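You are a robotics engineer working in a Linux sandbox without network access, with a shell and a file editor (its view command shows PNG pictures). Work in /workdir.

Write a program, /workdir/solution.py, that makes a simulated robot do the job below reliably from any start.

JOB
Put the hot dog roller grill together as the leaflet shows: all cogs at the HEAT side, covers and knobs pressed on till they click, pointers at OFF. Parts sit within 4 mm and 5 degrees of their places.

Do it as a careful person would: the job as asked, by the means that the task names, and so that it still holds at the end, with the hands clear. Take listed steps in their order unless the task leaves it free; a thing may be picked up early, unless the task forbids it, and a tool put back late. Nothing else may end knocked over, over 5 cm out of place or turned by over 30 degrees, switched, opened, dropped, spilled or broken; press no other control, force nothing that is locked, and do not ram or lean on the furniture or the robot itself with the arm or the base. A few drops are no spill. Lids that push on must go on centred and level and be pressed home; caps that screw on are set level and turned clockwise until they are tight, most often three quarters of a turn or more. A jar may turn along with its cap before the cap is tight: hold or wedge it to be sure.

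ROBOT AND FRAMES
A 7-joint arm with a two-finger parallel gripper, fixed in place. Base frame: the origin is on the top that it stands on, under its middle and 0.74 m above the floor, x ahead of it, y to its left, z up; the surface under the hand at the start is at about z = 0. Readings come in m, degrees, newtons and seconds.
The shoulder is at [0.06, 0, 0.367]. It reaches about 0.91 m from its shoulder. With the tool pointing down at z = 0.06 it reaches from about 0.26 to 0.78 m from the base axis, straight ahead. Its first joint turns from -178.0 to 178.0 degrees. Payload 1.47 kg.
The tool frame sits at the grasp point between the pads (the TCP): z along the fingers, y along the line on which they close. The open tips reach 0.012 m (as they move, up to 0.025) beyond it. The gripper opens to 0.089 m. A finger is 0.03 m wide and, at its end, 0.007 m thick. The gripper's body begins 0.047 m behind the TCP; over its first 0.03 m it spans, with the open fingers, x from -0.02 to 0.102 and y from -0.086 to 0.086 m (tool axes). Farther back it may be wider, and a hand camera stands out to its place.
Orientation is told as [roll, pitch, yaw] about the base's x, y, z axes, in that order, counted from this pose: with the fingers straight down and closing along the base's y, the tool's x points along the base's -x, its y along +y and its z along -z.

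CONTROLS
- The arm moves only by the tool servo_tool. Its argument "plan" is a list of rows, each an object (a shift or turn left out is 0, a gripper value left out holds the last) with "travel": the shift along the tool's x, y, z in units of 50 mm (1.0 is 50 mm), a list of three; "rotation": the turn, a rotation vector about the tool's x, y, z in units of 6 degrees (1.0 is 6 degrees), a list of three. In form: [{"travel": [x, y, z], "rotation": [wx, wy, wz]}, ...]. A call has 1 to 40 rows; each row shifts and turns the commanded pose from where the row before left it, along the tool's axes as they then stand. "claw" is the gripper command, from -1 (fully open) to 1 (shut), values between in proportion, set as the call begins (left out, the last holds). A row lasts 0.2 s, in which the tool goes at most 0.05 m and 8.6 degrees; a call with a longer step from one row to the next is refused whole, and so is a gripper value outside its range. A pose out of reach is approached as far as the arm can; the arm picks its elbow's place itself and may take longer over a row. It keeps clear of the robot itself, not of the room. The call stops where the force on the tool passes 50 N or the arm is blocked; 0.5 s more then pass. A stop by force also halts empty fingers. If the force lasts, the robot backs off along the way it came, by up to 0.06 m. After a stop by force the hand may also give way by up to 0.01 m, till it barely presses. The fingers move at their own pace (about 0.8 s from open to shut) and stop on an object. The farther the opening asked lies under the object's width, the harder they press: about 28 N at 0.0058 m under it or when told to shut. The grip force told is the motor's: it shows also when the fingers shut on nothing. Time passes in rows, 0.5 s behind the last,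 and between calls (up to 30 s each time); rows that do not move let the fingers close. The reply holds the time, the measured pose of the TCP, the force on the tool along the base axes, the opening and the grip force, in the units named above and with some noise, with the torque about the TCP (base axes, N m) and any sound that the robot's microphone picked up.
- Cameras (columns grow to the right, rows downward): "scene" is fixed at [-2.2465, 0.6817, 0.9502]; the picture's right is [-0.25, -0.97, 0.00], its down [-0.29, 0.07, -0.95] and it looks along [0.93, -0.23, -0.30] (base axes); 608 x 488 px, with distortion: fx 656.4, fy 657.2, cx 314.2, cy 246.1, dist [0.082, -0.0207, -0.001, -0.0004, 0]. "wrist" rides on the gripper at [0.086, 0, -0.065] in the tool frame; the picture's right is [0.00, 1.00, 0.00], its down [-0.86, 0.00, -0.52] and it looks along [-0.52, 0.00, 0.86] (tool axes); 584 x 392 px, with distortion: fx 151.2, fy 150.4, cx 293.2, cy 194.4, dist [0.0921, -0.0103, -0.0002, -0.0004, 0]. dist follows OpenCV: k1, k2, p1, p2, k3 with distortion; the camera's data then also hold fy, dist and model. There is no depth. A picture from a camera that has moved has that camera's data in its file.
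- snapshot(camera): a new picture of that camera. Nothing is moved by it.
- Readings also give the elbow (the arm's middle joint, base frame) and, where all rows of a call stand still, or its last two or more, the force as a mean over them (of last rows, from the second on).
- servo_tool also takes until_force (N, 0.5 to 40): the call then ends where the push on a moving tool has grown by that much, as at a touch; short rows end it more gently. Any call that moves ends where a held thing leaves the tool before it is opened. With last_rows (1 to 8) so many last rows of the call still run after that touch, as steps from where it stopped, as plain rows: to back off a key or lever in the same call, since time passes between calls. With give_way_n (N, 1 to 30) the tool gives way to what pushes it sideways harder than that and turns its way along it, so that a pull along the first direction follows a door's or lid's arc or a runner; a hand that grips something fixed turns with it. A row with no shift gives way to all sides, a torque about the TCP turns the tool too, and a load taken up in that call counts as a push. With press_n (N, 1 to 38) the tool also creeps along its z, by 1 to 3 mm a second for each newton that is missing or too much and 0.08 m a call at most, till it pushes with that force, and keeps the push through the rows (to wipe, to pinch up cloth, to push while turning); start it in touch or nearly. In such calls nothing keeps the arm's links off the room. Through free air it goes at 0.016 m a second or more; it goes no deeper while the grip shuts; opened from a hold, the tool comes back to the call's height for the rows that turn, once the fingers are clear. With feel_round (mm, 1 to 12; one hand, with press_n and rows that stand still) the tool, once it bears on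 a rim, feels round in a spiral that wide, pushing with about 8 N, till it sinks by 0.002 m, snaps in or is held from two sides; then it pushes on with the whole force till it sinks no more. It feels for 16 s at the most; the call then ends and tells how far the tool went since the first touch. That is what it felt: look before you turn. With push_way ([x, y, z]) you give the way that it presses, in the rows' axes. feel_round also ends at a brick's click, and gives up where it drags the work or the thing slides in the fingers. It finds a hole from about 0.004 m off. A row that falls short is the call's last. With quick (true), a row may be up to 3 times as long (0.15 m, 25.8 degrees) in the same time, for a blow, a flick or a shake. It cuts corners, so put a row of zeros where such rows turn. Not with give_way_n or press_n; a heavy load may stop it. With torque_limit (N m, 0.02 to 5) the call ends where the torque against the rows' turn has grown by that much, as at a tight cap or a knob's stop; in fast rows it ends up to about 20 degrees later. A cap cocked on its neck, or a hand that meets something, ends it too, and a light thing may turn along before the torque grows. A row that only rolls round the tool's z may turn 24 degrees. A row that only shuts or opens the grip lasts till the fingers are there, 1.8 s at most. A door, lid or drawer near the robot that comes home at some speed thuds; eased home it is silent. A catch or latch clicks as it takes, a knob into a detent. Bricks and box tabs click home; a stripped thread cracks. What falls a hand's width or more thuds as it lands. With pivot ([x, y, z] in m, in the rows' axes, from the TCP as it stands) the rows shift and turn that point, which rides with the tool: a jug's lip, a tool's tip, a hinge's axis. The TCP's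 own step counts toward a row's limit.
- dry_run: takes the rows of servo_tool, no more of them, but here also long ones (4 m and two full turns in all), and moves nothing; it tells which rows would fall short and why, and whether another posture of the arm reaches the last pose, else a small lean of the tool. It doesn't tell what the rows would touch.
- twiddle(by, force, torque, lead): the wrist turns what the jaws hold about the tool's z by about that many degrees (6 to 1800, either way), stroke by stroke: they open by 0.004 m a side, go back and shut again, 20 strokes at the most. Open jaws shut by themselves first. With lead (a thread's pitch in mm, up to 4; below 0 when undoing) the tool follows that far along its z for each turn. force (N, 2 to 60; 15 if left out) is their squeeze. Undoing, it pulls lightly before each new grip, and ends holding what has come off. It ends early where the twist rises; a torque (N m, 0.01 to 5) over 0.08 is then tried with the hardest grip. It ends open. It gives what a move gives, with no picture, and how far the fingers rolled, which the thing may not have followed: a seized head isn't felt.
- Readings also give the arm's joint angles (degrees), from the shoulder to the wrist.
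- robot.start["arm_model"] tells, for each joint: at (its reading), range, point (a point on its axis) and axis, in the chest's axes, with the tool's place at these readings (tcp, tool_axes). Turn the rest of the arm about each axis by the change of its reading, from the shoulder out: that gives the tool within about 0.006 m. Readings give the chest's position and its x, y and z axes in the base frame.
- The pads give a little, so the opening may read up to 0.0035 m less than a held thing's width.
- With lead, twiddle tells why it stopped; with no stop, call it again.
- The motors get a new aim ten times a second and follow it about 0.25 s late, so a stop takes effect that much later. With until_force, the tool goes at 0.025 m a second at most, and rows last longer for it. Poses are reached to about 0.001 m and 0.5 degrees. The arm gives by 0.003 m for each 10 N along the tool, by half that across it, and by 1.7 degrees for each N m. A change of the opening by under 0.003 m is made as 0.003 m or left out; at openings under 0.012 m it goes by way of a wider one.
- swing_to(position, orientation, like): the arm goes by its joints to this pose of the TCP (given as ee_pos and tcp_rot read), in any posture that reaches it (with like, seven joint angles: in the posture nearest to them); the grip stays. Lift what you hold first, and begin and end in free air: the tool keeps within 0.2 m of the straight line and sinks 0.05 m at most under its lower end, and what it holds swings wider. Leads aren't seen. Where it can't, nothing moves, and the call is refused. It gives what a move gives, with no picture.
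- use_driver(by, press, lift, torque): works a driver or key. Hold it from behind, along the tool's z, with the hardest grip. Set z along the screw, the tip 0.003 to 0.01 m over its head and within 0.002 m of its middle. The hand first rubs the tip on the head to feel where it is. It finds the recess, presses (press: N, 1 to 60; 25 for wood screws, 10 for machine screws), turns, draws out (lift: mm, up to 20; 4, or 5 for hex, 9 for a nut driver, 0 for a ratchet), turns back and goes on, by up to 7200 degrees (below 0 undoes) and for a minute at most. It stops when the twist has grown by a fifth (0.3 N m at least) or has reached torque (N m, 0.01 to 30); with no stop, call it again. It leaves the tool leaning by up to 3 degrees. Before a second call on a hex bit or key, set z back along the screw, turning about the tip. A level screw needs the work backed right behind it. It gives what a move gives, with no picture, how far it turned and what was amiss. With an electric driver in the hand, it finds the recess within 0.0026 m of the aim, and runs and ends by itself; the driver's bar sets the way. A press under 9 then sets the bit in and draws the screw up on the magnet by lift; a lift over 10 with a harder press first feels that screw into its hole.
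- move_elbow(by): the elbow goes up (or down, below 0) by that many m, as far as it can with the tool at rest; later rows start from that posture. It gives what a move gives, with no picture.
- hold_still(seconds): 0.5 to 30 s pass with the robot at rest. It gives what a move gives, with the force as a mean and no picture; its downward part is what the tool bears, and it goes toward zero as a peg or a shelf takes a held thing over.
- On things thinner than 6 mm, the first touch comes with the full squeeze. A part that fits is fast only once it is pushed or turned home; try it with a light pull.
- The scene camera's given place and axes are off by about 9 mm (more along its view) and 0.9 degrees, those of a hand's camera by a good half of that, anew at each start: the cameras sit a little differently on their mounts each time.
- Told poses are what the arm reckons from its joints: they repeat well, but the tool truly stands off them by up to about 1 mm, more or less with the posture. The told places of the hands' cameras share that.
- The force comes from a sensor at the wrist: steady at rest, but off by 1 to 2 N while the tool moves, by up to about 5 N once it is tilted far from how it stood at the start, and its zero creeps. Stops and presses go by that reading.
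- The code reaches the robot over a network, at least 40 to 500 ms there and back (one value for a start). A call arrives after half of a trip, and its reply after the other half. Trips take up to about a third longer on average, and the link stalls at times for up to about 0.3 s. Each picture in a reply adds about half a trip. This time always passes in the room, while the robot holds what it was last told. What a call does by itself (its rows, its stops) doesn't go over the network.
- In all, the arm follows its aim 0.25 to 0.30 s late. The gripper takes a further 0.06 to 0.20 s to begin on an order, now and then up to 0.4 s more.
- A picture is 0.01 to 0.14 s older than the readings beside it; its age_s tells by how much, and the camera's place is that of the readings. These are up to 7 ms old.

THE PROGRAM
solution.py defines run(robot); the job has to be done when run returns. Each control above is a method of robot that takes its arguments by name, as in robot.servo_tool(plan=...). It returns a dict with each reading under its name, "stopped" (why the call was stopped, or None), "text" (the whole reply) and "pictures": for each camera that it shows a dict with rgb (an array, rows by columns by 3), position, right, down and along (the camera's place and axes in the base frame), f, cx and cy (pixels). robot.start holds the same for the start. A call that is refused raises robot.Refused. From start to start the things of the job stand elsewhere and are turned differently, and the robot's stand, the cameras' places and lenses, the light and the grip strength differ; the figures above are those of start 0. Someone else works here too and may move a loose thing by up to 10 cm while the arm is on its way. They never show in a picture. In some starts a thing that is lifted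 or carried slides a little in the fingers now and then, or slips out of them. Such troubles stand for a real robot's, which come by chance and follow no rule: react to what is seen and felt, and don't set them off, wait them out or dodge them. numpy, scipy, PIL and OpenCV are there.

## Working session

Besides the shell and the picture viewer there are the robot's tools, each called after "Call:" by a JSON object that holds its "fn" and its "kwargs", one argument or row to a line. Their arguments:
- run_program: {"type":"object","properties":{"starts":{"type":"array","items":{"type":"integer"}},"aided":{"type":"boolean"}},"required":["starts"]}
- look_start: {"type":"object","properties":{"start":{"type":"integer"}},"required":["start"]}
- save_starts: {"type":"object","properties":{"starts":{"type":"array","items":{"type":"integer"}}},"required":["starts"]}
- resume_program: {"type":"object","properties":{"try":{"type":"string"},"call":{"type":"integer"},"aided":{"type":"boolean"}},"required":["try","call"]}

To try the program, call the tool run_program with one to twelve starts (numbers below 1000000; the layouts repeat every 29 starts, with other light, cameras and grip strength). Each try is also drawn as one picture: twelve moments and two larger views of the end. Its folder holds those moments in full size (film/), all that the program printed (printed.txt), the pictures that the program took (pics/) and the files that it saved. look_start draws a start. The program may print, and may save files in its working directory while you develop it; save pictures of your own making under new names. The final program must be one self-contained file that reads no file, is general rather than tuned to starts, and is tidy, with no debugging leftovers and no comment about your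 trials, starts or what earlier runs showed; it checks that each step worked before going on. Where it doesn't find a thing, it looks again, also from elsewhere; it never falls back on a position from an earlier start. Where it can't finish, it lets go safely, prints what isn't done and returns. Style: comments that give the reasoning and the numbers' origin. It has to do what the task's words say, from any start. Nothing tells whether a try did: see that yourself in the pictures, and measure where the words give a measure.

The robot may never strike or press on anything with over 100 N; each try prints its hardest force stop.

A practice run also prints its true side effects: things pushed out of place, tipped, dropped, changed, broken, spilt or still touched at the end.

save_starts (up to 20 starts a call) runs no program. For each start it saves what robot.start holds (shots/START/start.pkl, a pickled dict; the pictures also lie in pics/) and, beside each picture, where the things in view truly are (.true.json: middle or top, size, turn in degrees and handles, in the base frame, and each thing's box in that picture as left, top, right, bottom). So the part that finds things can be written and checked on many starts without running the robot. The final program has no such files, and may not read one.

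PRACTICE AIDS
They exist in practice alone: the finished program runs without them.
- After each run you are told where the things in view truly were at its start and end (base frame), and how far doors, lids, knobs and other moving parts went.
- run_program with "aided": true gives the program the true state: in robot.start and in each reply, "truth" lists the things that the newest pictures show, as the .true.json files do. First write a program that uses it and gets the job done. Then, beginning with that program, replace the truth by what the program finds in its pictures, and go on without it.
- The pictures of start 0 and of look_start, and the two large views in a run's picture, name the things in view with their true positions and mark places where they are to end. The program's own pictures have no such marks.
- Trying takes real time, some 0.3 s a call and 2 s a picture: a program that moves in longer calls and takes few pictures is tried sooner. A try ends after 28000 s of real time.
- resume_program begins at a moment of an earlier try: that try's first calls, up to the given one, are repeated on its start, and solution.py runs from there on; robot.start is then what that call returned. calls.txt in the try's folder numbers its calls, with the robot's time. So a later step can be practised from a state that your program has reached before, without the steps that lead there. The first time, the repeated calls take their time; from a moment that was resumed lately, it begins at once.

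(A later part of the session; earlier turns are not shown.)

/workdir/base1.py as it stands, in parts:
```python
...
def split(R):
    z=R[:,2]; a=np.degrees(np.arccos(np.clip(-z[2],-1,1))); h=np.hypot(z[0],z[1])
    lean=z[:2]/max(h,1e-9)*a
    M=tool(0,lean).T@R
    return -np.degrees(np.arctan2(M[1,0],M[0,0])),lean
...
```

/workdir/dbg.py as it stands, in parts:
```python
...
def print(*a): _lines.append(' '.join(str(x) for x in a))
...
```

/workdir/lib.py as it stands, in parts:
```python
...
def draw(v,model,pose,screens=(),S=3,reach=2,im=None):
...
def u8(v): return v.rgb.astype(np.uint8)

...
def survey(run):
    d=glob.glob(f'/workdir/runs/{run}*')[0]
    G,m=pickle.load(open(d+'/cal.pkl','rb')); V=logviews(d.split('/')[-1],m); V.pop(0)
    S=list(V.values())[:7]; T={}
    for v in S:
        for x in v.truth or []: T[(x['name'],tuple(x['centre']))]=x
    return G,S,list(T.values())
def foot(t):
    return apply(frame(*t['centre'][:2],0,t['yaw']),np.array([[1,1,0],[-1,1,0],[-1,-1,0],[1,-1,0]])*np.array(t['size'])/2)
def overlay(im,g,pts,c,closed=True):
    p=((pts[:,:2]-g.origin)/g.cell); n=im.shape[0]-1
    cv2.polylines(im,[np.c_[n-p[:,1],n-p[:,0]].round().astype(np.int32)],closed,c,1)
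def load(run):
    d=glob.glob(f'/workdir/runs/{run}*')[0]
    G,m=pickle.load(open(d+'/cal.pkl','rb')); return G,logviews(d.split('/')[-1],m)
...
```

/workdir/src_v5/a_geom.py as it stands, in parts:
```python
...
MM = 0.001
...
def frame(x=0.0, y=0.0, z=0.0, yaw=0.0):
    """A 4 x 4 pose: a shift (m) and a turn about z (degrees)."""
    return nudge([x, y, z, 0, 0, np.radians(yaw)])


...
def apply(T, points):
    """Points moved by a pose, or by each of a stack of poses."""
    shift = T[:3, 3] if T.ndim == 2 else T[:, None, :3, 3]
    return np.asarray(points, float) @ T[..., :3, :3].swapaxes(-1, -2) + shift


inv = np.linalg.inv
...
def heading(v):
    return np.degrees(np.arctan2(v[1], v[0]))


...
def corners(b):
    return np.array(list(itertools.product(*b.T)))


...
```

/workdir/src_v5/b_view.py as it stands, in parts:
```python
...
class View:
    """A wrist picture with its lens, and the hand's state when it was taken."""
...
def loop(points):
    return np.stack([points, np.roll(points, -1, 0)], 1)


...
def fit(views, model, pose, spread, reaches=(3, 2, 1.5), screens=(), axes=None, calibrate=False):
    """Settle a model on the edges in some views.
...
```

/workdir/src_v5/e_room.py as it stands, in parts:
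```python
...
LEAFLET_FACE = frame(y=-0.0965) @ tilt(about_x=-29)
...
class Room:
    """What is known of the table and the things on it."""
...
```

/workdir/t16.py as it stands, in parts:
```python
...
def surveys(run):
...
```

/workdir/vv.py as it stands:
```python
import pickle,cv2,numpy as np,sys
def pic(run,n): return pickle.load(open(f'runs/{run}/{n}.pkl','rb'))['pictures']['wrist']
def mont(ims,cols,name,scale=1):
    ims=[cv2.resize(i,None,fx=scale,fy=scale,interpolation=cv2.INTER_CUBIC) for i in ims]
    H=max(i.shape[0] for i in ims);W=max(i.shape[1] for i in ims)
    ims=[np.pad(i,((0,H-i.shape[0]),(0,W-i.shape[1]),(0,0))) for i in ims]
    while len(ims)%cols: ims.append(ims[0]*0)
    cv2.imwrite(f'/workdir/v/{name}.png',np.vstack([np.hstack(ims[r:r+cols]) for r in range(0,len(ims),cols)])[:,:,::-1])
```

View /workdir/runs/039_start172/film.png

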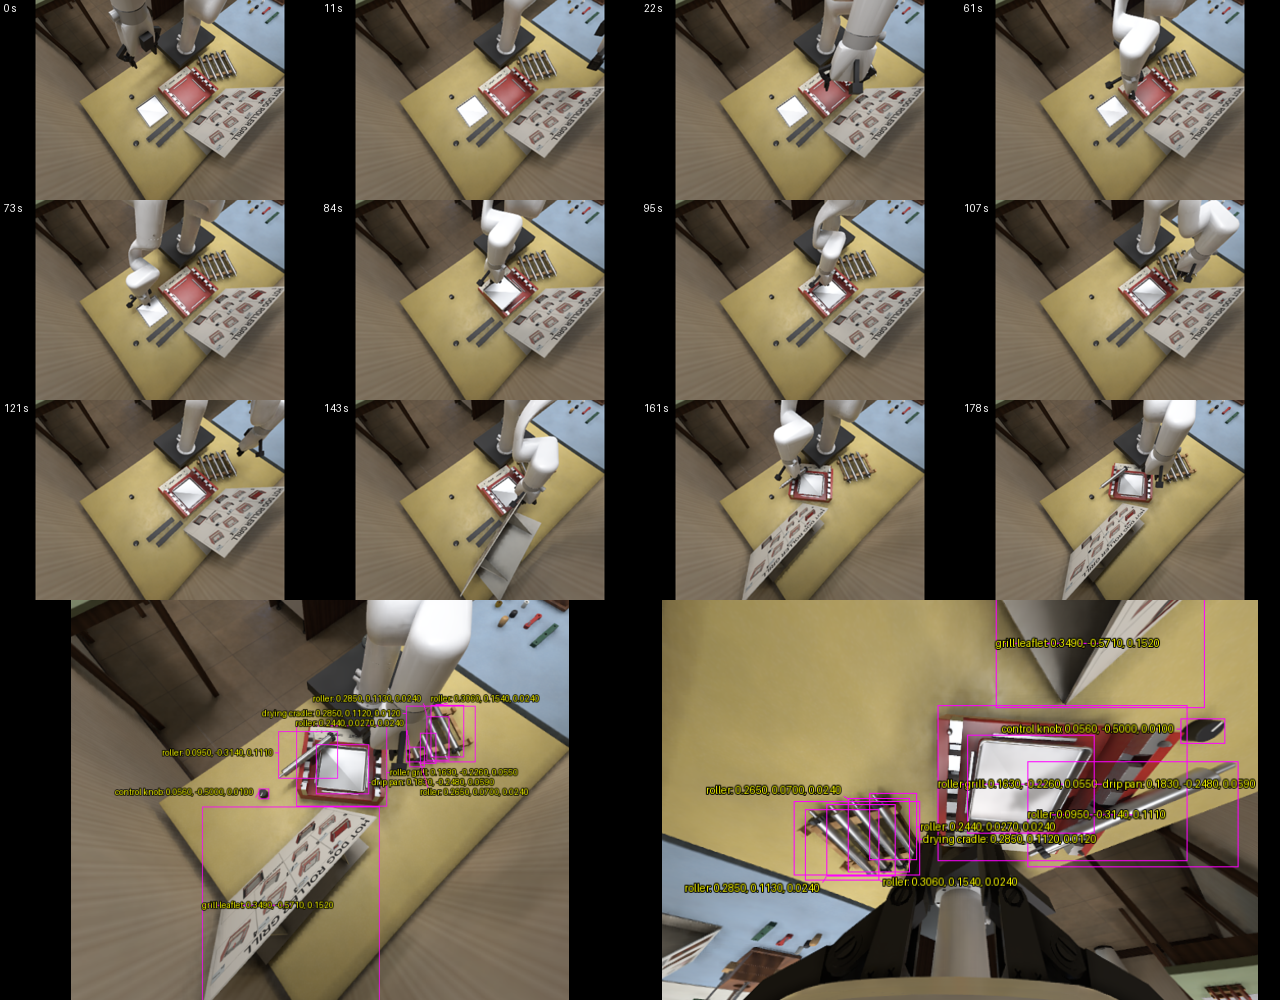

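```bash
cd /workdir && cat lib.py; cut -c1-200 runs/039_start172/trace.txt | sed -n 1,140p | grep -v stock
```

```text
import glob,pickle,sys,os
for _f in sorted(glob.glob('/workdir/src/[a-y]_*.py')): exec(compile(open(_f).read(),_f,'exec'))
from vv import mont
def toolpose(r):
    T=np.eye(4); T[:3,:3]=Rotation.from_euler('xyz',r['tcp_rot'],degrees=True).as_matrix()@np.diag([-1.,1,-1]); T[:3,3]=r['ee_pos']; return T
def oldview(run,n,mount):
    d=pickle.load(open(f'/workdir/runs/{run}/{n}.pkl','rb'))
    v=View(d['pictures']['wrist'],toolpose(d['last']),d['last']['finger_gap'],mount); v.info=d; return v
def draw(v,model,pose,screens=(),S=3,reach=2,im=None):
    if im is None: im=cv2.resize(v.rgb,None,fx=S,fy=S,interpolation=cv2.INTER_CUBIC).clip(0,255).astype(np.uint8)
    for ch,P,n in visible_edges(v,model,pose,screens):
        uv=v.pixels(apply(pose,P))
        o,w=find_edges(v,ch,uv,n,reach)
        for u,oo,ww in zip(uv,o,w):
            c=(0,0,255) if ww<0.15 else ((0,255,0) if abs(oo)<0.7 else (255,0,255))
            cv2.circle(im,tuple(((u+.5)*S*8-4).astype(int)),8,c,-1,cv2.LINE_AA,3)
    return im
def ortho(v,T,O,ex,ey,w,h,res,step=10,lab=''):
    O=np.array(O,float); ex=np.array(ex,float); ey=np.array(ey,float)
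    a=(np.arange(int(w/res))+.5)*res; b=(np.arange(int(h/res))+.5)*res
    u=v.pixels(apply(T,(O+a[None,:,None]*ex+b[:,None,None]*ey)*MM)).astype(np.float32)
    im=cv2.remap(v.rgb,u[...,0],u[...,1],cv2.INTER_CUBIC).clip(0,255).astype(np.uint8); ov=im.copy()
    a0=O@np.abs(ex); b0=O@np.abs(ey); sa=ex.sum(); sb=ey.sum()
    for t in range(-300,300,step):
        x=int((t-a0)*sa/res); y=int((t-b0)*sb/res)
        for I in (im,ov):
            if 0<=x<im.shape[1]: cv2.putText(I,str(t),(x+1,10),0,0.33,(0,255,255))
            if 0<=y<im.shape[0]: cv2.putText(I,str(t),(0,y-1),0,0.33,(0,255,255))
        if 0<=x<im.shape[1]: cv2.line(ov,(x,0),(x,9999),(0,255,255),1)
        if 0<=y<im.shape[0]: cv2.line(ov,(0,y),(9999,y),(0,255,255),1)
    im=cv2.addWeighted(im,0.75,ov,0.25,0); cv2.putText(im,lab,(30,28),0,0.5,(255,255,0))
    return im
def logviews(run,mount):
    L=pickle.load(open(glob.glob(f'/workdir/runs/{run}*/log.pkl')[0],'rb')); V={}; last=L[0][2]
    for i,(n,k,o) in enumerate(L):
        if isinstance(o,dict) and 'ee_pos' in o: last=o
        if n in('snapshot','start'):
            V[i]=View(o['pictures']['wrist'],toolpose(last),last['finger_gap'],mount); V[i].truth=o.get('truth')
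    return V
def u8(v): return v.rgb.astype(np.uint8)

def tpose(t):
    k={'drip pan':PAN,'roller':ROLLER,'bearing cover':COVER,'control knob':KNOB}.get(t['name'])
    return k,frame(*t['centre'][:2],t['centre'][2] if k is ROLLER else t['foot_top_z'][0],t['yaw']+(90 if k in(COVER,KNOB) else 0))
def gmap(g): return (np.dstack([g.solid*(1-0.6*g.dark),g.solid*(1-g.red)*(1-0.6*g.dark),g.solid*(1-g.red)])*np.where(g.seen,255,90)[...,None]).astype(np.uint8)[::-1,::-1]
def survey(run):
    d=glob.glob(f'/workdir/runs/{run}*')[0]
    G,m=pickle.load(open(d+'/cal.pkl','rb')); V=logviews(d.split('/')[-1],m); V.pop(0)
    S=list(V.values())[:7]; T={}
    for v in S:
        for x in v.truth or []: T[(x['name'],tuple(x['centre']))]=x
    return G,S,list(T.values())
def foot(t):
    return apply(frame(*t['centre'][:2],0,t['yaw']),np.array([[1,1,0],[-1,1,0],[-1,-1,0],[1,-1,0]])*np.array(t['size'])/2)
def overlay(im,g,pts,c,closed=True):
    p=((pts[:,:2]-g.origin)/g.cell); n=im.shape[0]-1
    cv2.polylines(im,[np.c_[n-p[:,1],n-p[:,0]].round().astype(np.int32)],closed,c,1)
def load(run):
    d=glob.glob(f'/workdir/runs/{run}*')[0]
    G,m=pickle.load(open(d+'/cal.pkl','rb')); return G,logviews(d.split('/')[-1],m)
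def heldviews(V,name):
    out=[]
    for i,v in V.items():
        T=[t for t in v.truth or [] if t['name']==name]
        k=T and tpose(T[0])[0]
        if T and abs(v.gap-k.width)<0.002:
            t=min(T,key=lambda t:np.linalg.norm((np.array(t['centre'])-v.tool[:3,3])))
            p=frame(*t['centre'],tpose(t)[1][0,0]*0+heading(tpose(t)[1][:,0]))@frame(z=-k.bulk.mean(0)[2])
            if np.linalg.norm(p[:3,3]-v.tool[:3,3])<0.1: out.append((i,v,p,t))
    return out
def wrap(d): return (d+180)%360-180
== drip pan 1
  #1 servo plan=3 t1 [135.9 -368.8 400.0] [0.1 0.1 0.1] F[-0.1 0.2 -0.2] M[-0.04 -0.02 0.00] g88.8 q[-85 -20 5 125 2 75 100]  
  #2 swing  t4 [132.9 -353.0 399.6] [0.0 10.1 101.7] F[0.0 -0.3 0.4] M[0.06 0.00 -0.01] g88.8 q[-76 -32 -2 137 -1 65 1]  
  #3 servo plan=3 t5 [132.8 -352.9 399.6] [0.0 10.0 101.6] F[0.1 -0.3 0.3] M[0.05 0.01 -0.02] g88.8 q[-76 -32 -2 137 -1 65 1]  
  #4 snap
  #5 swing  t8 [364.9 -243.5 379.9] [0.0 15.1 141.5] F[-0.2 -0.3 -0.2] M[0.04 -0.04 0.01] g88.8 q[-38 -29 -1 140 -0 54 0]  
  #6 swing  t9 [479.9 7.4 359.7] [0.2 20.1 -178.9] F[-0.7 -0.4 -0.1] M[0.04 -0.10 0.00] g88.8 q[1 -25 0 142 -0 42 0]  
  #7 servo plan=3 t11 [479.9 7.4 359.8] [0.1 20.2 -179.0] F[-0.7 -0.2 0.0] M[0.02 -0.10 0.00] g88.8 q[1 -25 0 142 0 42 0]  
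  #8 snap
  #9 swing  t13 [362.2 -291.9 359.7] [-0.1 19.9 136.0] F[-0.3 -0.4 0.2] M[0.06 -0.05 0.01] g88.8 q[-43 -25 -1 142 -0 43 0]  
  #10 swing  t15 [66.7 -419.1 360.1] [-0.2 20.0 90.8] F[0.3 -0.3 0.4] M[0.08 0.03 -0.03] g88.8 q[-87 -25 -2 142 -1 43 1]  
  #11 servo plan=3 t16 [67.5 -419.2 360.2] [0.0 20.0 90.9] F[0.3 -0.7 0.5] M[0.13 0.02 -0.04] g88.8 q[-87 -25 -2 142 -1 43 1]  
  #12 snap
  #13 swing  t19 [361.0 -292.2 360.0] [0.2 20.2 136.1] F[-0.3 -0.3 0.1] M[0.05 -0.05 0.00] g88.8 q[-43 -25 -1 142 -1 42 0]  
  #14 servo plan=3 t22 [362.0 -291.4 360.0] [0.2 20.2 136.1] F[-0.5 -0.3 -0.1] M[0.04 -0.08 0.01] g88.8 q[-43 -25 -1 142 -1 42 1]  
  #15 snap
first 0.8200836820083682
  #16 swing  t28 [278.8 -201.0 240.1] [0.0 0.1 -122.7] F[0.0 0.1 0.5] M[-0.02 0.01 0.00] g88.8 q[-40 -28 -2 158 -1 50 -99]  
  #17 servo plan=3 t29 [279.0 -201.2 240.3] [0.0 0.1 -122.8] F[0.0 0.1 0.4] M[-0.02 0.00 0.00] g88.8 q[-40 -28 -2 158 -1 50 -99]  
  #18 snap
  #19 swing  t32 [278.8 -201.4 239.9] [0.1 0.0 137.2] F[0.3 0.2 0.4] M[-0.03 0.04 0.00] g88.8 q[-43 -28 0 158 -0 49 0]  
  #20 servo plan=3 t34 [278.8 -201.4 240.0] [0.1 0.0 137.3] F[0.1 0.2 0.2] M[-0.03 0.02 0.00] g88.8 q[-43 -28 0 158 -0 49 0]  
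  #21 snap
  #22 swing  t36 [278.6 -201.4 239.7] [0.0 0.2 37.5] F[0.0 -0.4 0.6] M[0.06 0.00 -0.01] g88.8 q[-43 -28 0 158 -0 49 100]  
  #23 servo plan=3 t38 [278.6 -201.4 239.7] [0.0 0.2 37.6] F[-0.1 -0.3 0.4] M[0.05 -0.01 -0.01] g88.8 q[-43 -28 0 158 -0 49 100]  
  #24 snap
grill [ 0.2762 -0.1999] -91.5 0.82 [ 2.2 -2.3  2.8] [-0.08 -0.35 -0.47]
  #25 swing  t61 [244.5 -329.1 208.0] [-0.2 0.1 62.2] F[0.0 0.4 0.2] M[-0.05 0.00 -0.01] g88.8 q[-59 -6 -2 146 -0 40 57]  
  #26 swing  t62 [148.6 -448.3 175.1] [-0.2 -0.2 86.6] F[-0.1 0.4 0.2] M[-0.05 -0.01 -0.01] g88.8 q[-76 11 -3 130 1 38 14]  
  #27 servo plan=11 until=8 t65 [149.3 -449.0 130.6] [-0.1 -0.1 86.5] F[-0.2 -0.1 0.2] M[0.03 -0.03 -0.01] g88.8 q[-76 18 -3 131 2 31 13]  
  #28 snap
  refind [1.2 0.2 0. ] -0.0 1.0 0.95 TRUE[-1.9 0.3 0.0] yaw-0.4 tilt0
  plan fit [0.46 -78.73 0.03 14.82 0.00 0.00] [0.26 -49.82 0.08 41.63 0.00 0.00]
  #29 servo plan=1 claw=0.46 t67 [149.3 -449.1 130.7] [-0.1 -0.1 86.5] F[0.0 0.0 0.2] M[0.01 0.00 -0.01] g24.4 q[-76 18 -3 131 2 31 13]  
  #30 servo plan=5 t69 [149.0 -447.8 66.2] [-0.2 0.0 86.5] F[0.1 0.0 0.3] M[0.01 0.01 -0.01] g24.4 q[-76 28 -3 131 4 22 12]  
  #31 snap
  refind [ 0.5 -0.1  0. ] -0.0 1.0 0.92 TRUE[-2.4 0.4 0.0] yaw-0.4 tilt0
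  #32 servo plan=3 t71 [149.6 -446.6 60.5] [-0.2 -0.1 86.5] F[0.1 0.1 0.4] M[-0.01 0.02 -0.01] g24.4 q[-76 28 -3 131 4 21 12]  
  #33 servo plan=8 until=5 t73 [148.7 -446.7 31.3] [-0.2 -0.1 86.5] F[0.1 0.3 0.1] M[-0.04 0.02 -0.01] g24.4 q[-77 33 -1 130 3 17 12]  
  #34 servo plan=1 claw=1.0 t74 [148.7 -446.8 31.4] [-0.2 -0.1 86.5] F[0.2 0.5 0.0] M[-0.11 0.04 -0.01] g2.6 q[-77 33 -1 130 3 17 12]  
  #35 servo plan=6 t76 [149.2 -447.2 50.6] [0.0 -0.1 86.5] F[0.0 0.1 -1.1] M[0.00 0.07 -0.01] g2.6 q[-77 30 -2 130 3 20 13]  
  #36 snap
  grip [-0.5  0.   0. ] [-0. -0. -0.] 0.7 TRUE[2.6 1.4 0.2] yaw-0.5 tilt1
  route [(0.46, -79, 106), (0.46, -79, 106), (0.46, -79, 175), (0.35, -72, 175), (0.26, -50, 175)]
  #37 servo plan=5 t79 [149.0 -447.1 106.7] [0.0 -0.1 86.5] F[0.0 0.1 -1.0] M[-0.01 0.08 -0.01] g2.6 q[-76 21 -3 132 2 28 13]  
  #38 servo plan=6 t81 [149.2 -447.0 175.7] [0.0 0.0 86.5] F[-0.4 0.1 -1.2] M[0.00 0.03 -0.01] g2.6 q[-75 11 -4 131 1 38 14]  
  #39 swing  t82 [163.2 -389.0 175.8] [0.2 0.0 89.8] F[-0.2 0.0 -0.9] M[0.02 0.04 -0.01] g2.6 q[-72 3 -3 142 -0 35 15]  
  #40 swing  t83 [171.0 -332.0 176.0] [0.1 0.1 93.5] F[-0.1 -0.1 -0.8] M[0.02 0.06 -0.01] g2.6 q[-70 -7 -2 153 -1 34 16]  
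  #41 swing  t84 [210.0 -265.4 175.3] [0.2 0.1 91.3] F[0.0 0.2 -1.3] M[-0.03 0.08 -0.01] g3.3 q[-60 -15 -1 161 -1 34 29]  
  #42 swing  t85 [227.7 -198.9 175.6] [0.1 0.0 88.6] F[-0.1 -0.1 -1.2] M[0.03 0.06 0.00] g3.3 q[-50 -26 0 170 -0 36 42]  
  #43 servo plan=15 until=8 t89 [227.2 -199.2 114.0] [0.1 0.0 88.6] F[0.0 0.0 -0.7] M[0.01 0.09 -0.01] g3.3 q[-50 -9 -0 171 -0 18 42]  
  #44 snap
  grip [ 0.7  0.  -0. ] [-0.  0. -0.] 0.7 TRUE[2.7 -0.4 0.5] yaw-0.6 tilt1
  local grill [-0.   0.9  1.3] 0.05 1.0 118
  #45 servo plan=3 t90 [228.4 -198.2 112.6] [0.1 0.0 88.6] F[0.1 0.0 -0.8] M[0.01 0.09 -0.01] g3.3 q[-50 -8 -0 171 -0 17 42]  
  #46 servo plan=20 until=6 give_=2 t95 [228.4 -197.7 81.0] [0.0 -0.1 88.7] F[0.2 1.0 1.2] M[0.09 -0.01 0.01] g2.6 q[-49 2 -0 171 1 7 41] stopped in row 19: TOUCH 
  touch at [-0.8 -0.3 -1.7] 0.1
  #47 servo plan=1 claw=0.68 t96 [228.4 -197.7 81.0] [0.0 -0.1 88.7] F[0.0 0.2 0.0] M[-0.02 0.00 -0.01] g13.9 q[-49 2 -0 170 1 7 41]  
  #48 servo plan=7 t98 [228.3 -197.7 126.2] [0.0 0.0 88.7] F[0.0 -0.1 0.2] M[0.02 0.00 -0.01] g13.9 q[-49 -12 -1 171 -0 21 42]  
  #49 servo plan=4 t100 [228.1 -197.3 175.1] [0.0 0.0 88.7] F[0.0 0.1 -0.1] M[0.00 -0.01 -0.02] g13.9 q[-49 -26 -1 170 -0 36 42]  
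  #50 servo plan=3 t101 [228.1 -197.3 175.1] [0.0 0.0 88.7] F[0.0 0.0 -0.2] M[0.00 0.00 -0.02] g13.9 q[-49 -26 -1 170 -0 36 42]  
  #51 snap
  local grill [-1.  -0.1  0. ] 0.07 0.92 283
  RESULT drip pan False [ 0.9 -1.   0. ] -0.0 TRUE[1.3 0.8 0.0] yaw0.5 tilt0
== roller 2
  #52 swing  t107 [360.4 -35.6 175.0] [0.3 0.1 122.1] F[-0.2 -0.3 0.1] M[0.05 -0.04 -0.01] g13.9 q[-7 -16 0 162 -0 34 52]  
  #53 swing  t110 [338.9 200.3 174.9] [0.2 -0.2 155.1] F[0.1 0.4 0.3] M[-0.04 0.02 -0.01] g13.9 q[33 -7 3 154 1 34 60]  
  #54 servo plan=11 until=8 t113 [338.3 201.4 132.1] [0.2 -0.2 155.1] F[0.3 0.2 0.2] M[-0.02 0.04 -0.01] g13.9 q[33 1 3 155 0 25 61]  
  #55 snap
  refind [ -5.4 -10.7   0. ] -1.5 1.0 0.66 TRUE[12.5 2.1 10.5] yaw0.2 tilt3
  #56 servo plan=1 claw=1.0 t115 [338.2 201.4 132.2] [0.1 -0.2 155.1] F[0.3 0.2 0.2] M[-0.02 0.04 -0.01] g0.0 q[33 1 3 155 0 25 61]  
  #57 servo plan=4 t116 [333.8 191.5 75.3] [0.0 -0.2 155.2] F[-0.3 0.2 0.4] M[-0.01 -0.05 -0.02] g0.0 q[32 12 2 156 -2 12 61]  
  #58 servo plan=24 until=3 t119 [334.1 191.8 59.1] [0.0 -0.1 155.2] F[-0.5 0.6 0.9] M[-0.07 -0.05 -0.01] g0.0 q[33 16 2 155 -2 8 61] stopped in row 10: TOUCH 
  #59 servo plan=5 t121 [338.6 201.6 131.2] [0.1 -0.1 155.2] F[0.0 0.6 -0.1] M[-0.08 0.00 -0.01] g0.0 q[33 1 3 155 0 24 61]  
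  sounded 10.1 TRUE[12.5 2.1 0.4] yaw0.2 tilt3
  plan fit [0.33 35.72 0.04 61.97 0.00 0.00] [0.39 -34.56 0.10 56.90 0.00 0.00]
  #60 servo plan=1 claw=0.19 t122 [338.7 201.8 131.4] [0.0 -0.1 155.2] F[-0.1 0.6 0.0] M[-0.08 -0.01 -0.01] g36.0 q[33 1 3 155 0 24 61]  
  #61 servo plan=4 t124 [329.2 193.6 76.7] [0.0 -0.1 154.0] F[-0.3 0.1 0.1] M[0.00 -0.04 -0.01] g36.0 q[33 12 2 157 -2 12 63]  
  #62 snap
  refind [11.8  1.1 -0. ] 0.4 1.0 0.63 TRUE[0.8 0.9 0.4] yaw-0.2 tilt3
  #63 servo plan=3 t126 [340.5 189.9 71.6] [0.0 -0.1 154.0] F[-0.1 0.5 0.1] M[-0.07 -0.02 -0.01] g36.0 q[32 14 2 155 -2 11 61]  
  #64 servo plan=8 until=5 t128 [340.3 189.5 41.3] [0.0 -0.1 154.0] F[-0.1 0.5 0.3] M[-0.07 -0.02 -0.02] g36.0 q[32 21 1 154 -2 5 62]  
  #65 servo plan=1 claw=1.0 t129 [340.4 189.6 41.4] [-0.1 -0.1 154.0] F[0.2 0.5 0.5] M[-0.01 0.01 -0.04] g22.8 q[32 21 1 154 -2 5 62]  
  #66 servo plan=7 t132 [340.7 190.0 61.2] [0.0 -0.1 154.0] F[-0.3 0.2 -1.4] M[-0.03 -0.07 -0.01] g22.8 q[32 16 2 155 -2 9 62]  
  #67 snap
  grip [-1.  0.  0.] [ 0. -0.  0.] 1.0 TRUE[1.6 -0.3 0.4] yaw0.0 tilt2
  route [(0.34, 34, 86), (0.45, -17, 86), (0.44, -20, 86), (0.44, -20, 155), (0.39, -35, 155)]
  #68 servo plan=4 t134 [340.7 189.6 85.9] [0.0 -0.1 154.0] F[-0.1 0.3 -1.4] M[-0.03 -0.04 -0.02] g22.8 q[31 10 2 156 -1 14 61]  
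  #69 swing  t136 [449.8 57.5 85.9] [0.0 0.2 130.1] F[-0.1 0.2 -0.8] M[-0.04 -0.03 -0.02] g22.8 q[9 17 -0 145 0 18 58]  
  #70 swing  t137 [488.7 -135.1 86.0] [0.1 -0.1 105.8] F[-0.1 0.4 -1.2] M[-0.08 -0.04 -0.02] g22.8 q[-16 23 -1 133 1 24 56]  
  #71 swing  t139 [472.2 -152.2 86.0] [-0.1 0.2 103.0] F[-0.5 1.4 0.1] M[-0.13 -0.04 -0.01] g22.8 q[-18 22 -2 135 2 22 56]  
  #72 servo plan=6 t141 [472.6 -152.9 153.7] [-0.3 0.0 102.9] F[1.3 -0.2 -2.5] M[0.03 -0.13 -0.06] g22.8 q[-18 12 -3 135 1 33 56]  
  #73 swing  t142 [391.0 -221.5 163.6] [-5.2 0.2 89.6] F[19.6 1.9 3.2] M[0.50 -2.29 0.46] g33.7 q[-25 2 -10 147 7 27 50]  
  #74 servo plan=5 until=8 t143 [394.9 -221.2 164.6] [-6.2 0.0 90.2] F[8.5 -0.2 -4.4] M[0.27 -0.88 0.21] g30.0 q[-25 2 -9 147 9 26 48] stopped in row 3: TOUCH 
Trouble with the roller: the arm met something.
== roller 2
  route [(0.39, -35, 165), (0.32, -85, 165), (0.32, -85, 165)]
  #75 swing  t146 [242.8 -303.9 167.2] [-2.2 -0.3 91.3] F[13.4 1.7 -0.6] M[0.46 -0.99 0.86] g41.3 q[-57 -5 -3 153 4 31 26]  
  #76 swing  t148 [94.7 -312.0 166.0] [-1.5 -1.9 90.8] F[21.2 7.1 6.0] M[1.00 -0.93 -0.02] g32.3 q[-81 -10 -3 158 2 34 3]  
  #77 servo plan=22 until=8 t149 [95.2 -310.5 167.3] [-1.3 -2.8 91.3] F[2.5 2.8 3.5] M[0.34 0.08 0.32] g32.0 q[-81 -10 -3 158 2 35 3] stopped in row 2: TOUCH 
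Trouble with the roller: the arm met something.
== roller 2
  route [(0.32, -85, 167), (0.32, -85, 167), (0.32, -85, 167)]
  #78 servo plan=23 until=8 t150 [94.6 -309.6 168.3] [-0.9 -3.0 91.8] F[0.6 4.6 4.9] M[0.28 0.33 0.43] g31.7 q[-81 -11 -3 158 1 36 3] stopped in row 2: TOUCH 
Trouble with the roller: the arm met something.
== roller 2
  route [(0.32, -85, 168), (0.32, -85, 168), (0.32, -85, 168)]
  #79 servo plan=23 until=8 t152 [94.1 -310.3 167.5] [-1.2 -3.0 91.5] F[-0.7 1.2 -0.6] M[0.10 0.07 0.06] g22.8 q[-81 -10 -4 158 1 36 3] stopped in row 2: TOUCH 
Trouble with the roller: the arm met something.
== roller 2
  route [(0.32, -85, 168), (0.32, -85, 168), (0.32, -85, 168)]
  #80 servo plan=23 until=8 t154 [95.2 -315.8 152.2] [-1.8 -1.5 90.3] F[-0.1 0.2 -1.2] M[-0.02 -0.02 -0.01] g22.8 q[-80 -7 -4 159 3 30 3] stopped in row 6: TOUCH 
Trouble with the roller: the arm met something.
== roller 2
  route [(0.32, -85, 152), (0.32, -85, 152), (0.32, -85, 152)]
  #81 servo plan=20 until=8 t157 [96.2 -316.4 136.1] [-1.8 -1.5 90.4] F[0.0 0.2 -1.4] M[-0.03 0.00 -0.01] g22.8 q[-79 -4 -5 159 4 26 2] stopped in row 6: TOUCH 
Trouble with the roller: the arm met something.
== roller 2
  route [(0.32, -85, 136), (0.32, -85, 136), (0.32, -85, 136)]
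  #82 servo plan=16 until=8 t158 [95.7 -316.0 134.9] [-1.8 -1.5 90.4] F[-0.2 0.1 -1.3] M[-0.01 -0.04 -0.02] g22.8 q[-79 -4 -5 159 4 26 2] stopped in row 2: TOUCH 
Trouble with the roller: the arm met something.
== roller 2
  route [(0.32, -85, 135), (0.32, -85, 135), (0.32, -85, 135)]
  #83 servo plan=16 until=8 t160 [95.9 -316.1 135.0] [-1.8 -1.5 90.4] F[-0.2 0.3 -1.3] M[-0.04 -0.03 -0.01] g22.8 q[-79 -4 -5 159 4 26 2] stopped in row 2: TOUCH 
Trouble with the roller: the arm met something.
== roller 2
  route [(0.32, -85, 135), (0.32, -85, 135), (0.32, -85, 135)]
  #84 servo plan=16 until=8 t161 [96.1 -316.3 135.0] [-1.8 -1.5 90.4] F[-0.4 0.1 -1.3] M[-0.02 -0.07 -0.01] g22.8 q[-79 -3 -5 159 4 26 2] stopped in row 2: TOUCH 
Trouble with the roller: the arm met something.
== roller 2
  route [(0.32, -85, 135), (0.32, -85, 135), (0.32, -85, 135)]
```

```bash
cd /workdir && cat > t37.py <<'E'
from lib import *
ims=[]
for run in sys.argv[1:]:
    G,S,T=survey(run)
    room=Room(S,G)
    g=room.ground
    im=(np.dstack([g.bare*200]*3)).astype(np.uint8)[::-1,::-1].copy()
    overlay(im,g,apply(room.table[0],corners(room.table[1])[[0,2,6,4]]),(0,255,0))
    F=room.leaflet@inv(LEAFLET_FACE)
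    overlay(im,g,apply(F,np.array([[1,1,0],[-1,1,0],[-1,-1,0],[1,-1,0]])*[.21,.0965,0]),(255,0,0))
    for t in T:
        if t['name']=='grill leaflet': overlay(im,g,foot(t),(0,100,255)); print(t['centre'],t['yaw'],t['size'])
    print(run,F[:2,3].round(3),heading(F[:,0]))
    ims.append(im); ims.append(cv2.resize(u8(S[3]),(670,450)))
from PIL import Image
Image.fromarray(np.vstack([np.hstack(ims[i:i+2]) for i in range(0,len(ims),2)])).save('v/lf.png')
E
python3 t37.py 039_start172 039_start150
```

```text
[0.544, -0.176, 0.133] -89.0 [0.42, 0.193, 0.265]
039_start172 [0.738 0.228] -87.99999999999999
[0.592, -0.08, 0.133] -90.0 [0.42, 0.193, 0.265]
039_start150 [ 0.778 -0.496] -94.00000000000001
```

View /workdir/v/lf.png

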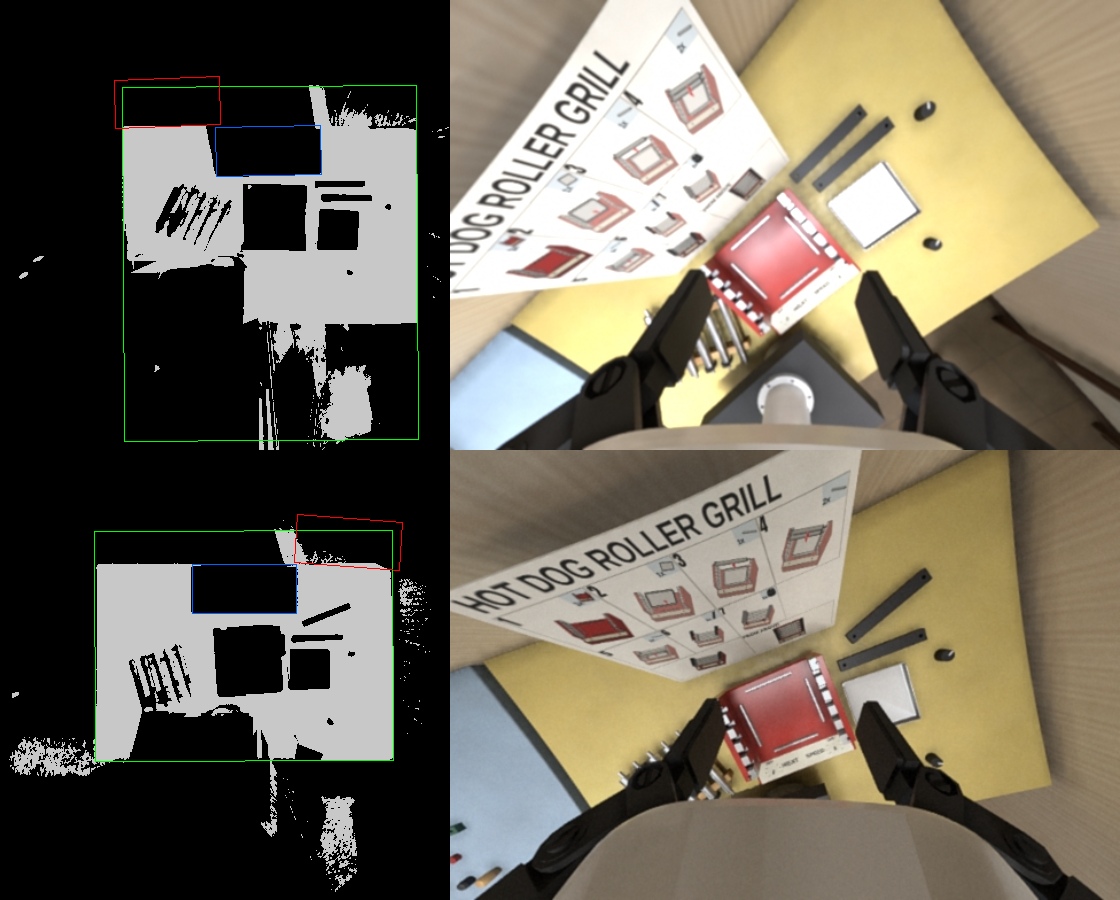

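```bash
cd /workdir && ls runs | wc -l; ls runs/*/cal.pkl | sed 's/runs.//;s/.cal.pkl//' | tr '\n' ' '; du -sh runs; cat > t38.py <<'E'
from lib import *
# cache of opening surveys
out={}
for d in sorted(glob.glob('runs/*/cal.pkl')):
    run=d.split('/')[1]
    if int(run[:3])<20: continue
    try: G,S,T=survey(run)
    except Exception as e: print(run,e); continue
    if len(S)<7: continue
    s=int(run.split('start')[1].split('_')[0])
    out[s]=(run,G,[(dict(rgb=v.rgb.astype(np.uint8),right=v.told[:3,0],down=v.told[:3,1],along=v.told[:3,2],position=v.told[:3,3],f=v.focal[0],fy=v.focal[1],cx=v.centre[0],cy=v.centre[1],dist=v.dist),v.tool,v.gap) for v in S],S[0].mount,T)
pickle.dump(out,open('v/surveys.pkl','wb')); print(len(out),sorted(out))
E
python3 t38.py
```

```text
84
015_start30 015_start35 015_start41 015_start53 016_start30 017_start30 017_start35 018_start30 018_start33 018_start35 018_start36 026_start30 026_start33 026_start35 026_start36 027_start30 027_start33 027_start35 027_start39 027_start44 027_start50 027_start54 027_start57 028_start62 028_start64 028_start65 028_start66 028_start70 028_start76 029_start65 030_start65 031_start65 032_start65 033_start65 034_start2 035_start87 035_start88 035_start92 035_start93 036_start119 036_start125 036_start127 036_start129 036_start130 036_start132 036_start133 036_start135 036_start136 036_start138 036_start142 036_start143 039_start125 039_start129 039_start133 039_start136 039_start138 039_start142 039_start143 039_start149 039_start150 039_start151 039_start164 039_start172 4.7G	runs
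37 [2, 30, 33, 35, 36, 39, 44, 50, 54, 57, 62, 64, 65, 66, 70, 76, 87, 88, 92, 93, 119, 125, 127, 129, 130, 132, 133, 135, 136, 138, 142, 143, 149, 150, 151, 164, 172]
```

```bash
cd /workdir && cat >> lib.py <<'E'
def surveys():
    D=pickle.load(open('/workdir/v/surveys.pkl','rb'))
    for s in sorted(D):
        run,G,P,m,T=D[s]; yield s,G,[View(p,t,g,m) for p,t,g in P],T
E
cat > t39.py <<'E'
from lib import *
from PIL import Image
def leaflet_edges(M):
    return [('any',loop(apply(LEAFLET_FACE,np.array([(-210,0,0),(210,0,0),(210,0,303),(-210,0,303)])*MM)),8*MM,[])]
ims=[]
for s,G,S,T in surveys():
    if s not in (172,150,136,30): continue
    t=[t for t in T if t['name']=='grill leaflet'][0]
    F=frame(*t['centre'][:2],0,t['yaw'])
    for v in (S[1],S[3],S[5]):
        ims.append(cv2.resize(draw(v,leaflet_edges,F,S=2),None,fx=0.5,fy=0.5,interpolation=cv2.INTER_AREA))
    print(s,[round(fit(S,leaflet_edges,F,sp)[1],2) for sp in ((0,)*6,(5,5,0,0,0,2),(5,5,5,2,2,2))], (inv(F)@fit(S,leaflet_edges,F,(5,5,5,2,2,2))[0])[:3,3].round(4))
Image.fromarray(np.vstack([np.hstack(ims[i:i+3]) for i in range(0,len(ims),3)])).save('v/lf.png')
E
python3 t39.py
```

```text
30 [np.float64(0.58), np.float64(0.68), np.float64(0.72)] [-0.0014  0.0015  0.0044]
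136 [np.float64(0.53), np.float64(0.67), np.float64(0.96)] [-0.0009 -0.0004  0.0044]
150 [np.float64(0.63), np.float64(0.67), np.float64(0.96)] [-0.0007  0.0004  0.0038]
172 [np.float64(0.47), np.float64(0.6), np.float64(0.83)] [-0.0018  0.0003  0.0046]
```

View /workdir/v/lf.png

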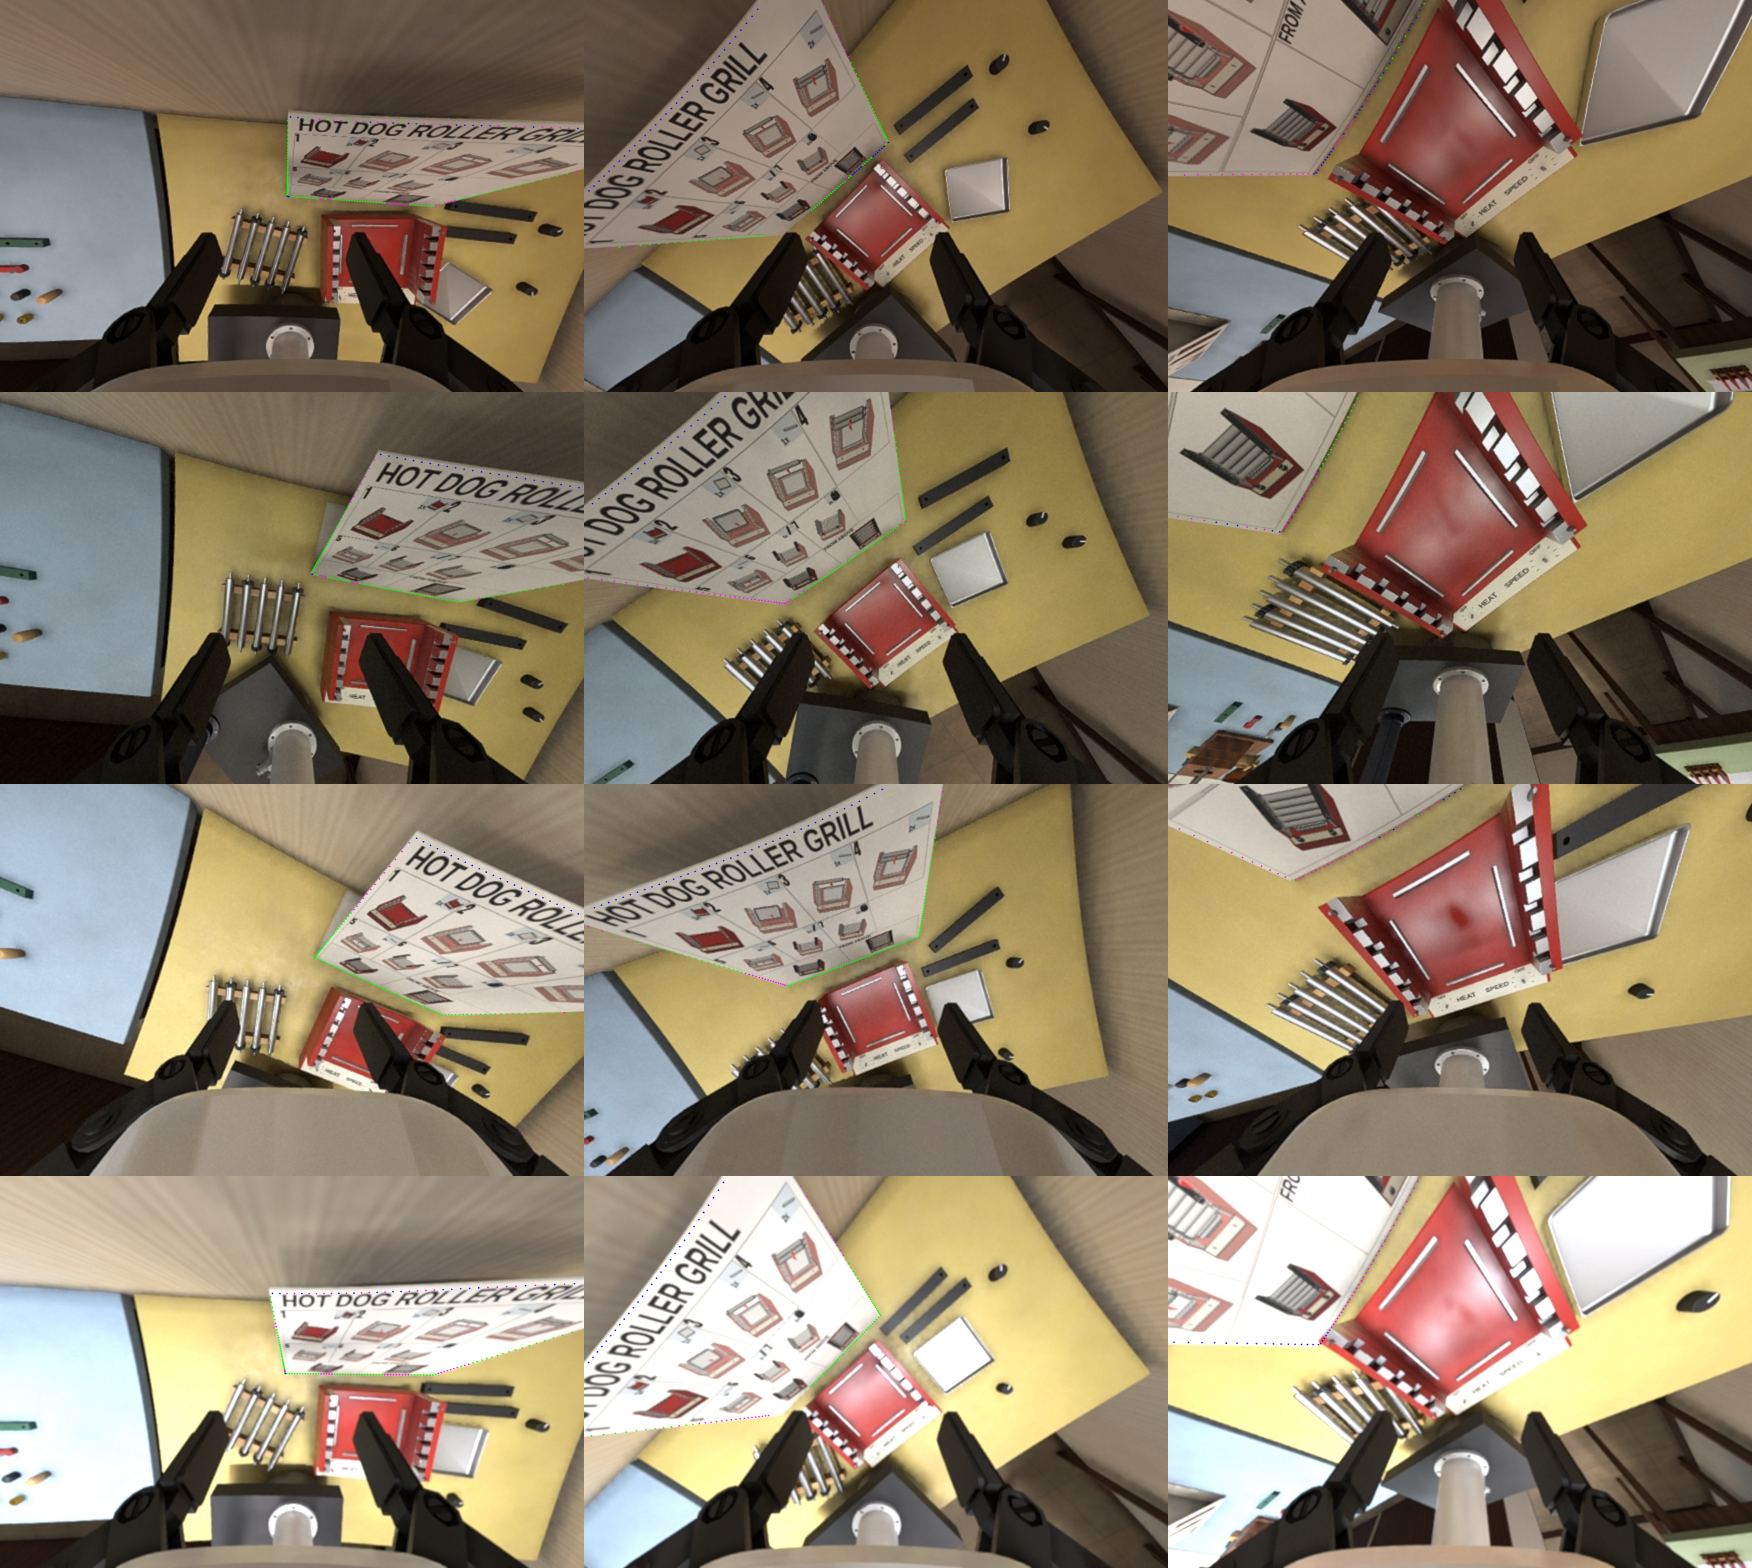

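```bash
cd /workdir && cat > t39.py <<'E'
from lib import *
def leaflet_edges(M):
    return [('any',loop(np.array([(-210,0,0),(210,0,0),(210,0,303),(-210,0,303)])*MM),8*MM,[])]
R=[]
for s,G,S,T in surveys():
    t=[t for t in T if t['name']=='grill leaflet']
    if not t: print(s,'none'); continue
    t=t[0]
    F=frame(*t['centre'][:2],0,t['yaw'])
    P,sh=fit(S,leaflet_edges,F@LEAFLET_FACE,(5,5,5,2,2,2),(5,4,3,2,1.5))
    D=inv(F)@P; R.append(np.r_[D[:3,3]*1000,Rotation.from_matrix(D[:3,:3]).as_rotvec(degrees=True),sh])
    print(s,t['size'],R[-1].round(1),(inv(G)@F)[:2,3].round(3),round(heading((inv(G)@F)[:,0])))
print(np.median(R,0))
E
python3 t39.py
```

```text
2 [0.42, 0.193, 0.265] [ -1.  -96.8   5.8 -30.    0.   -0.2   1. ] [-0.026  0.284] 5
30 [0.42, 0.193, 0.265] [ -1.4 -94.9   3.1 -28.2   0.1   0.    0.7] [-0.019  0.268] -5
33 [0.42, 0.193, 0.265] [  0.9 -97.3   4.5 -29.5   0.    0.4   1. ] [-0.043  0.282] -2
35 [0.42, 0.193, 0.265] [  0.5 -96.8   4.  -29.8  -0.2  -0.1   1. ] [-0.017  0.299] -3
36 [0.42, 0.193, 0.265] [ -0.9 -97.3   5.1 -29.8   0.1  -0.3   1. ] [-0.021  0.294] -1
39 [0.42, 0.193, 0.265] [ -0.7 -96.    3.6 -29.4  -0.2  -0.3   0.9] [-0.026  0.268] -1
44 [0.42, 0.193, 0.265] [  0.2 -95.5   5.1 -29.6   0.3  -0.2   0.8] [0.023 0.259] 1
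50 [0.42, 0.193, 0.265] [ -0.8 -95.4   3.6 -28.1  -0.2  -0.3   0.8] [0.012 0.279] -1
54 [0.42, 0.193, 0.265] [  0.5 -96.3   6.4 -29.8  -0.2  -0.1   1. ] [0.02  0.294] -2
57 [0.42, 0.193, 0.265] [ -1.7 -97.3   5.4 -30.   -0.   -0.1   0.9] [0.099 0.267] 1
62 [0.42, 0.193, 0.265] [  0.7 -97.    5.1 -29.7   0.    0.4   0.9] [-0.043  0.281] -2
64 [0.42, 0.193, 0.265] [ -0.1 -96.1   5.1 -29.8   0.1  -0.    0.9] [-0.018  0.298] -3
65 [0.42, 0.193, 0.265] [ -0.5 -97.2   5.7 -29.7  -0.   -0.5   0.9] [-0.021  0.294] -1
66 [0.42, 0.193, 0.265] [  0.4 -94.6   2.1 -28.   -0.4  -0.2   0.8] [-0.019  0.265] 1
70 [0.42, 0.193, 0.265] [ -0.8 -96.1   4.8 -29.5   0.3   0.1   1. ] [-0.13   0.275] 1
76 [0.42, 0.193, 0.265] [ -5.2 -90.4   1.2 -27.7   1.3   1.8   0.6] [-0.068  0.269] 2
87 [0.42, 0.193, 0.265] [ -0.5 -96.3   6.1 -29.7  -0.2  -0.1   0.9] [0.029 0.279] -3
88 [0.42, 0.193, 0.265] [ -1.1 -96.1   3.6 -29.3   0.1  -0.1   0.8] [-0.019  0.269] -5
92 [0.42, 0.193, 0.265] [ -0.9 -96.4   4.4 -29.5  -0.    0.1   1. ] [-0.001  0.282] -3
93 [0.42, 0.193, 0.265] [ -0.3 -97.4   4.4 -29.8   0.   -0.1   1. ] [-0.017  0.299] -3
119 [0.42, 0.193, 0.265] [ -1.1 -96.1   4.3 -29.4  -0.1  -0.3   0.9] [-0.057  0.276] 2
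125 [0.42, 0.193, 0.265] [  1.2 -95.4   1.3 -28.   -0.4   0.5   0.7] [0.009 0.271] -2
127 [0.42, 0.193, 0.265] [ -1.  -96.5   5.6 -29.4   0.3   0.3   0.9] [0.029 0.273] -4
129 [0.42, 0.193, 0.265] [  1.1 -96.5   4.3 -29.6  -0.    0.4   0.9] [-0.037  0.263] 5
130 [0.42, 0.193, 0.265] [ -0.  -95.5   5.5 -29.4   0.2  -0.4   0.9] [0.055 0.295] 0
132 [0.42, 0.193, 0.265] [ -0.1 -97.4   3.9 -29.1   0.1   0.2   0.8] [-0.03   0.262] 4
133 [0.42, 0.193, 0.265] [  0.2 -96.    4.2 -29.6   0.   -0.1   0.9] [0.004 0.277] 5
135 [0.42, 0.193, 0.265] [ -0.3 -96.5   4.7 -29.5   0.    0.4   1. ] [-0.019  0.286] 1
136 [0.42, 0.193, 0.265] [ -0.1 -96.9   5.5 -29.7  -0.2   0.5   1. ] [0.02  0.312] -7
138 [0.42, 0.193, 0.265] [  1.9 -93.5  -2.1 -27.7  -1.   -0.5   0.5] [0.017 0.255] -2
142 [0.42, 0.193, 0.265] [  0.2 -95.8   5.9 -29.8  -0.1  -0.5   1. ] [0.056 0.318] -5
143 [0.42, 0.193, 0.265] [ -0.2 -95.3   3.8 -29.    0.   -0.3   0.8] [-0.032  0.266] 3
149 [0.42, 0.193, 0.265] [  0.6 -96.6   4.9 -29.7   0.    0.5   1. ] [-0.043  0.281] -2
150 [0.42, 0.193, 0.265] [ -0.6 -95.3   2.6 -27.2  -0.6   0.    0.7] [-0.001  0.282] -3
151 [0.42, 0.193, 0.265] [ -0.1 -96.4   4.4 -29.8  -0.1  -0.1   1. ] [-0.017  0.298] -3
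164 [0.42, 0.193, 0.265] [ -0.  -96.6   4.6 -29.6   0.1   0.2   1. ] [-0.019  0.286] 1
172 [0.42, 0.193, 0.265] [ -1.8 -96.2   3.7 -28.4  -0.1  -0.1   0.8] [-0.031  0.267] 2
[-2.09107818e-01 -9.62677494e+01  4.43581876e+00 -2.95456682e+01
  9.45199988e-03 -6.76029780e-02  9.36857562e-01]
```

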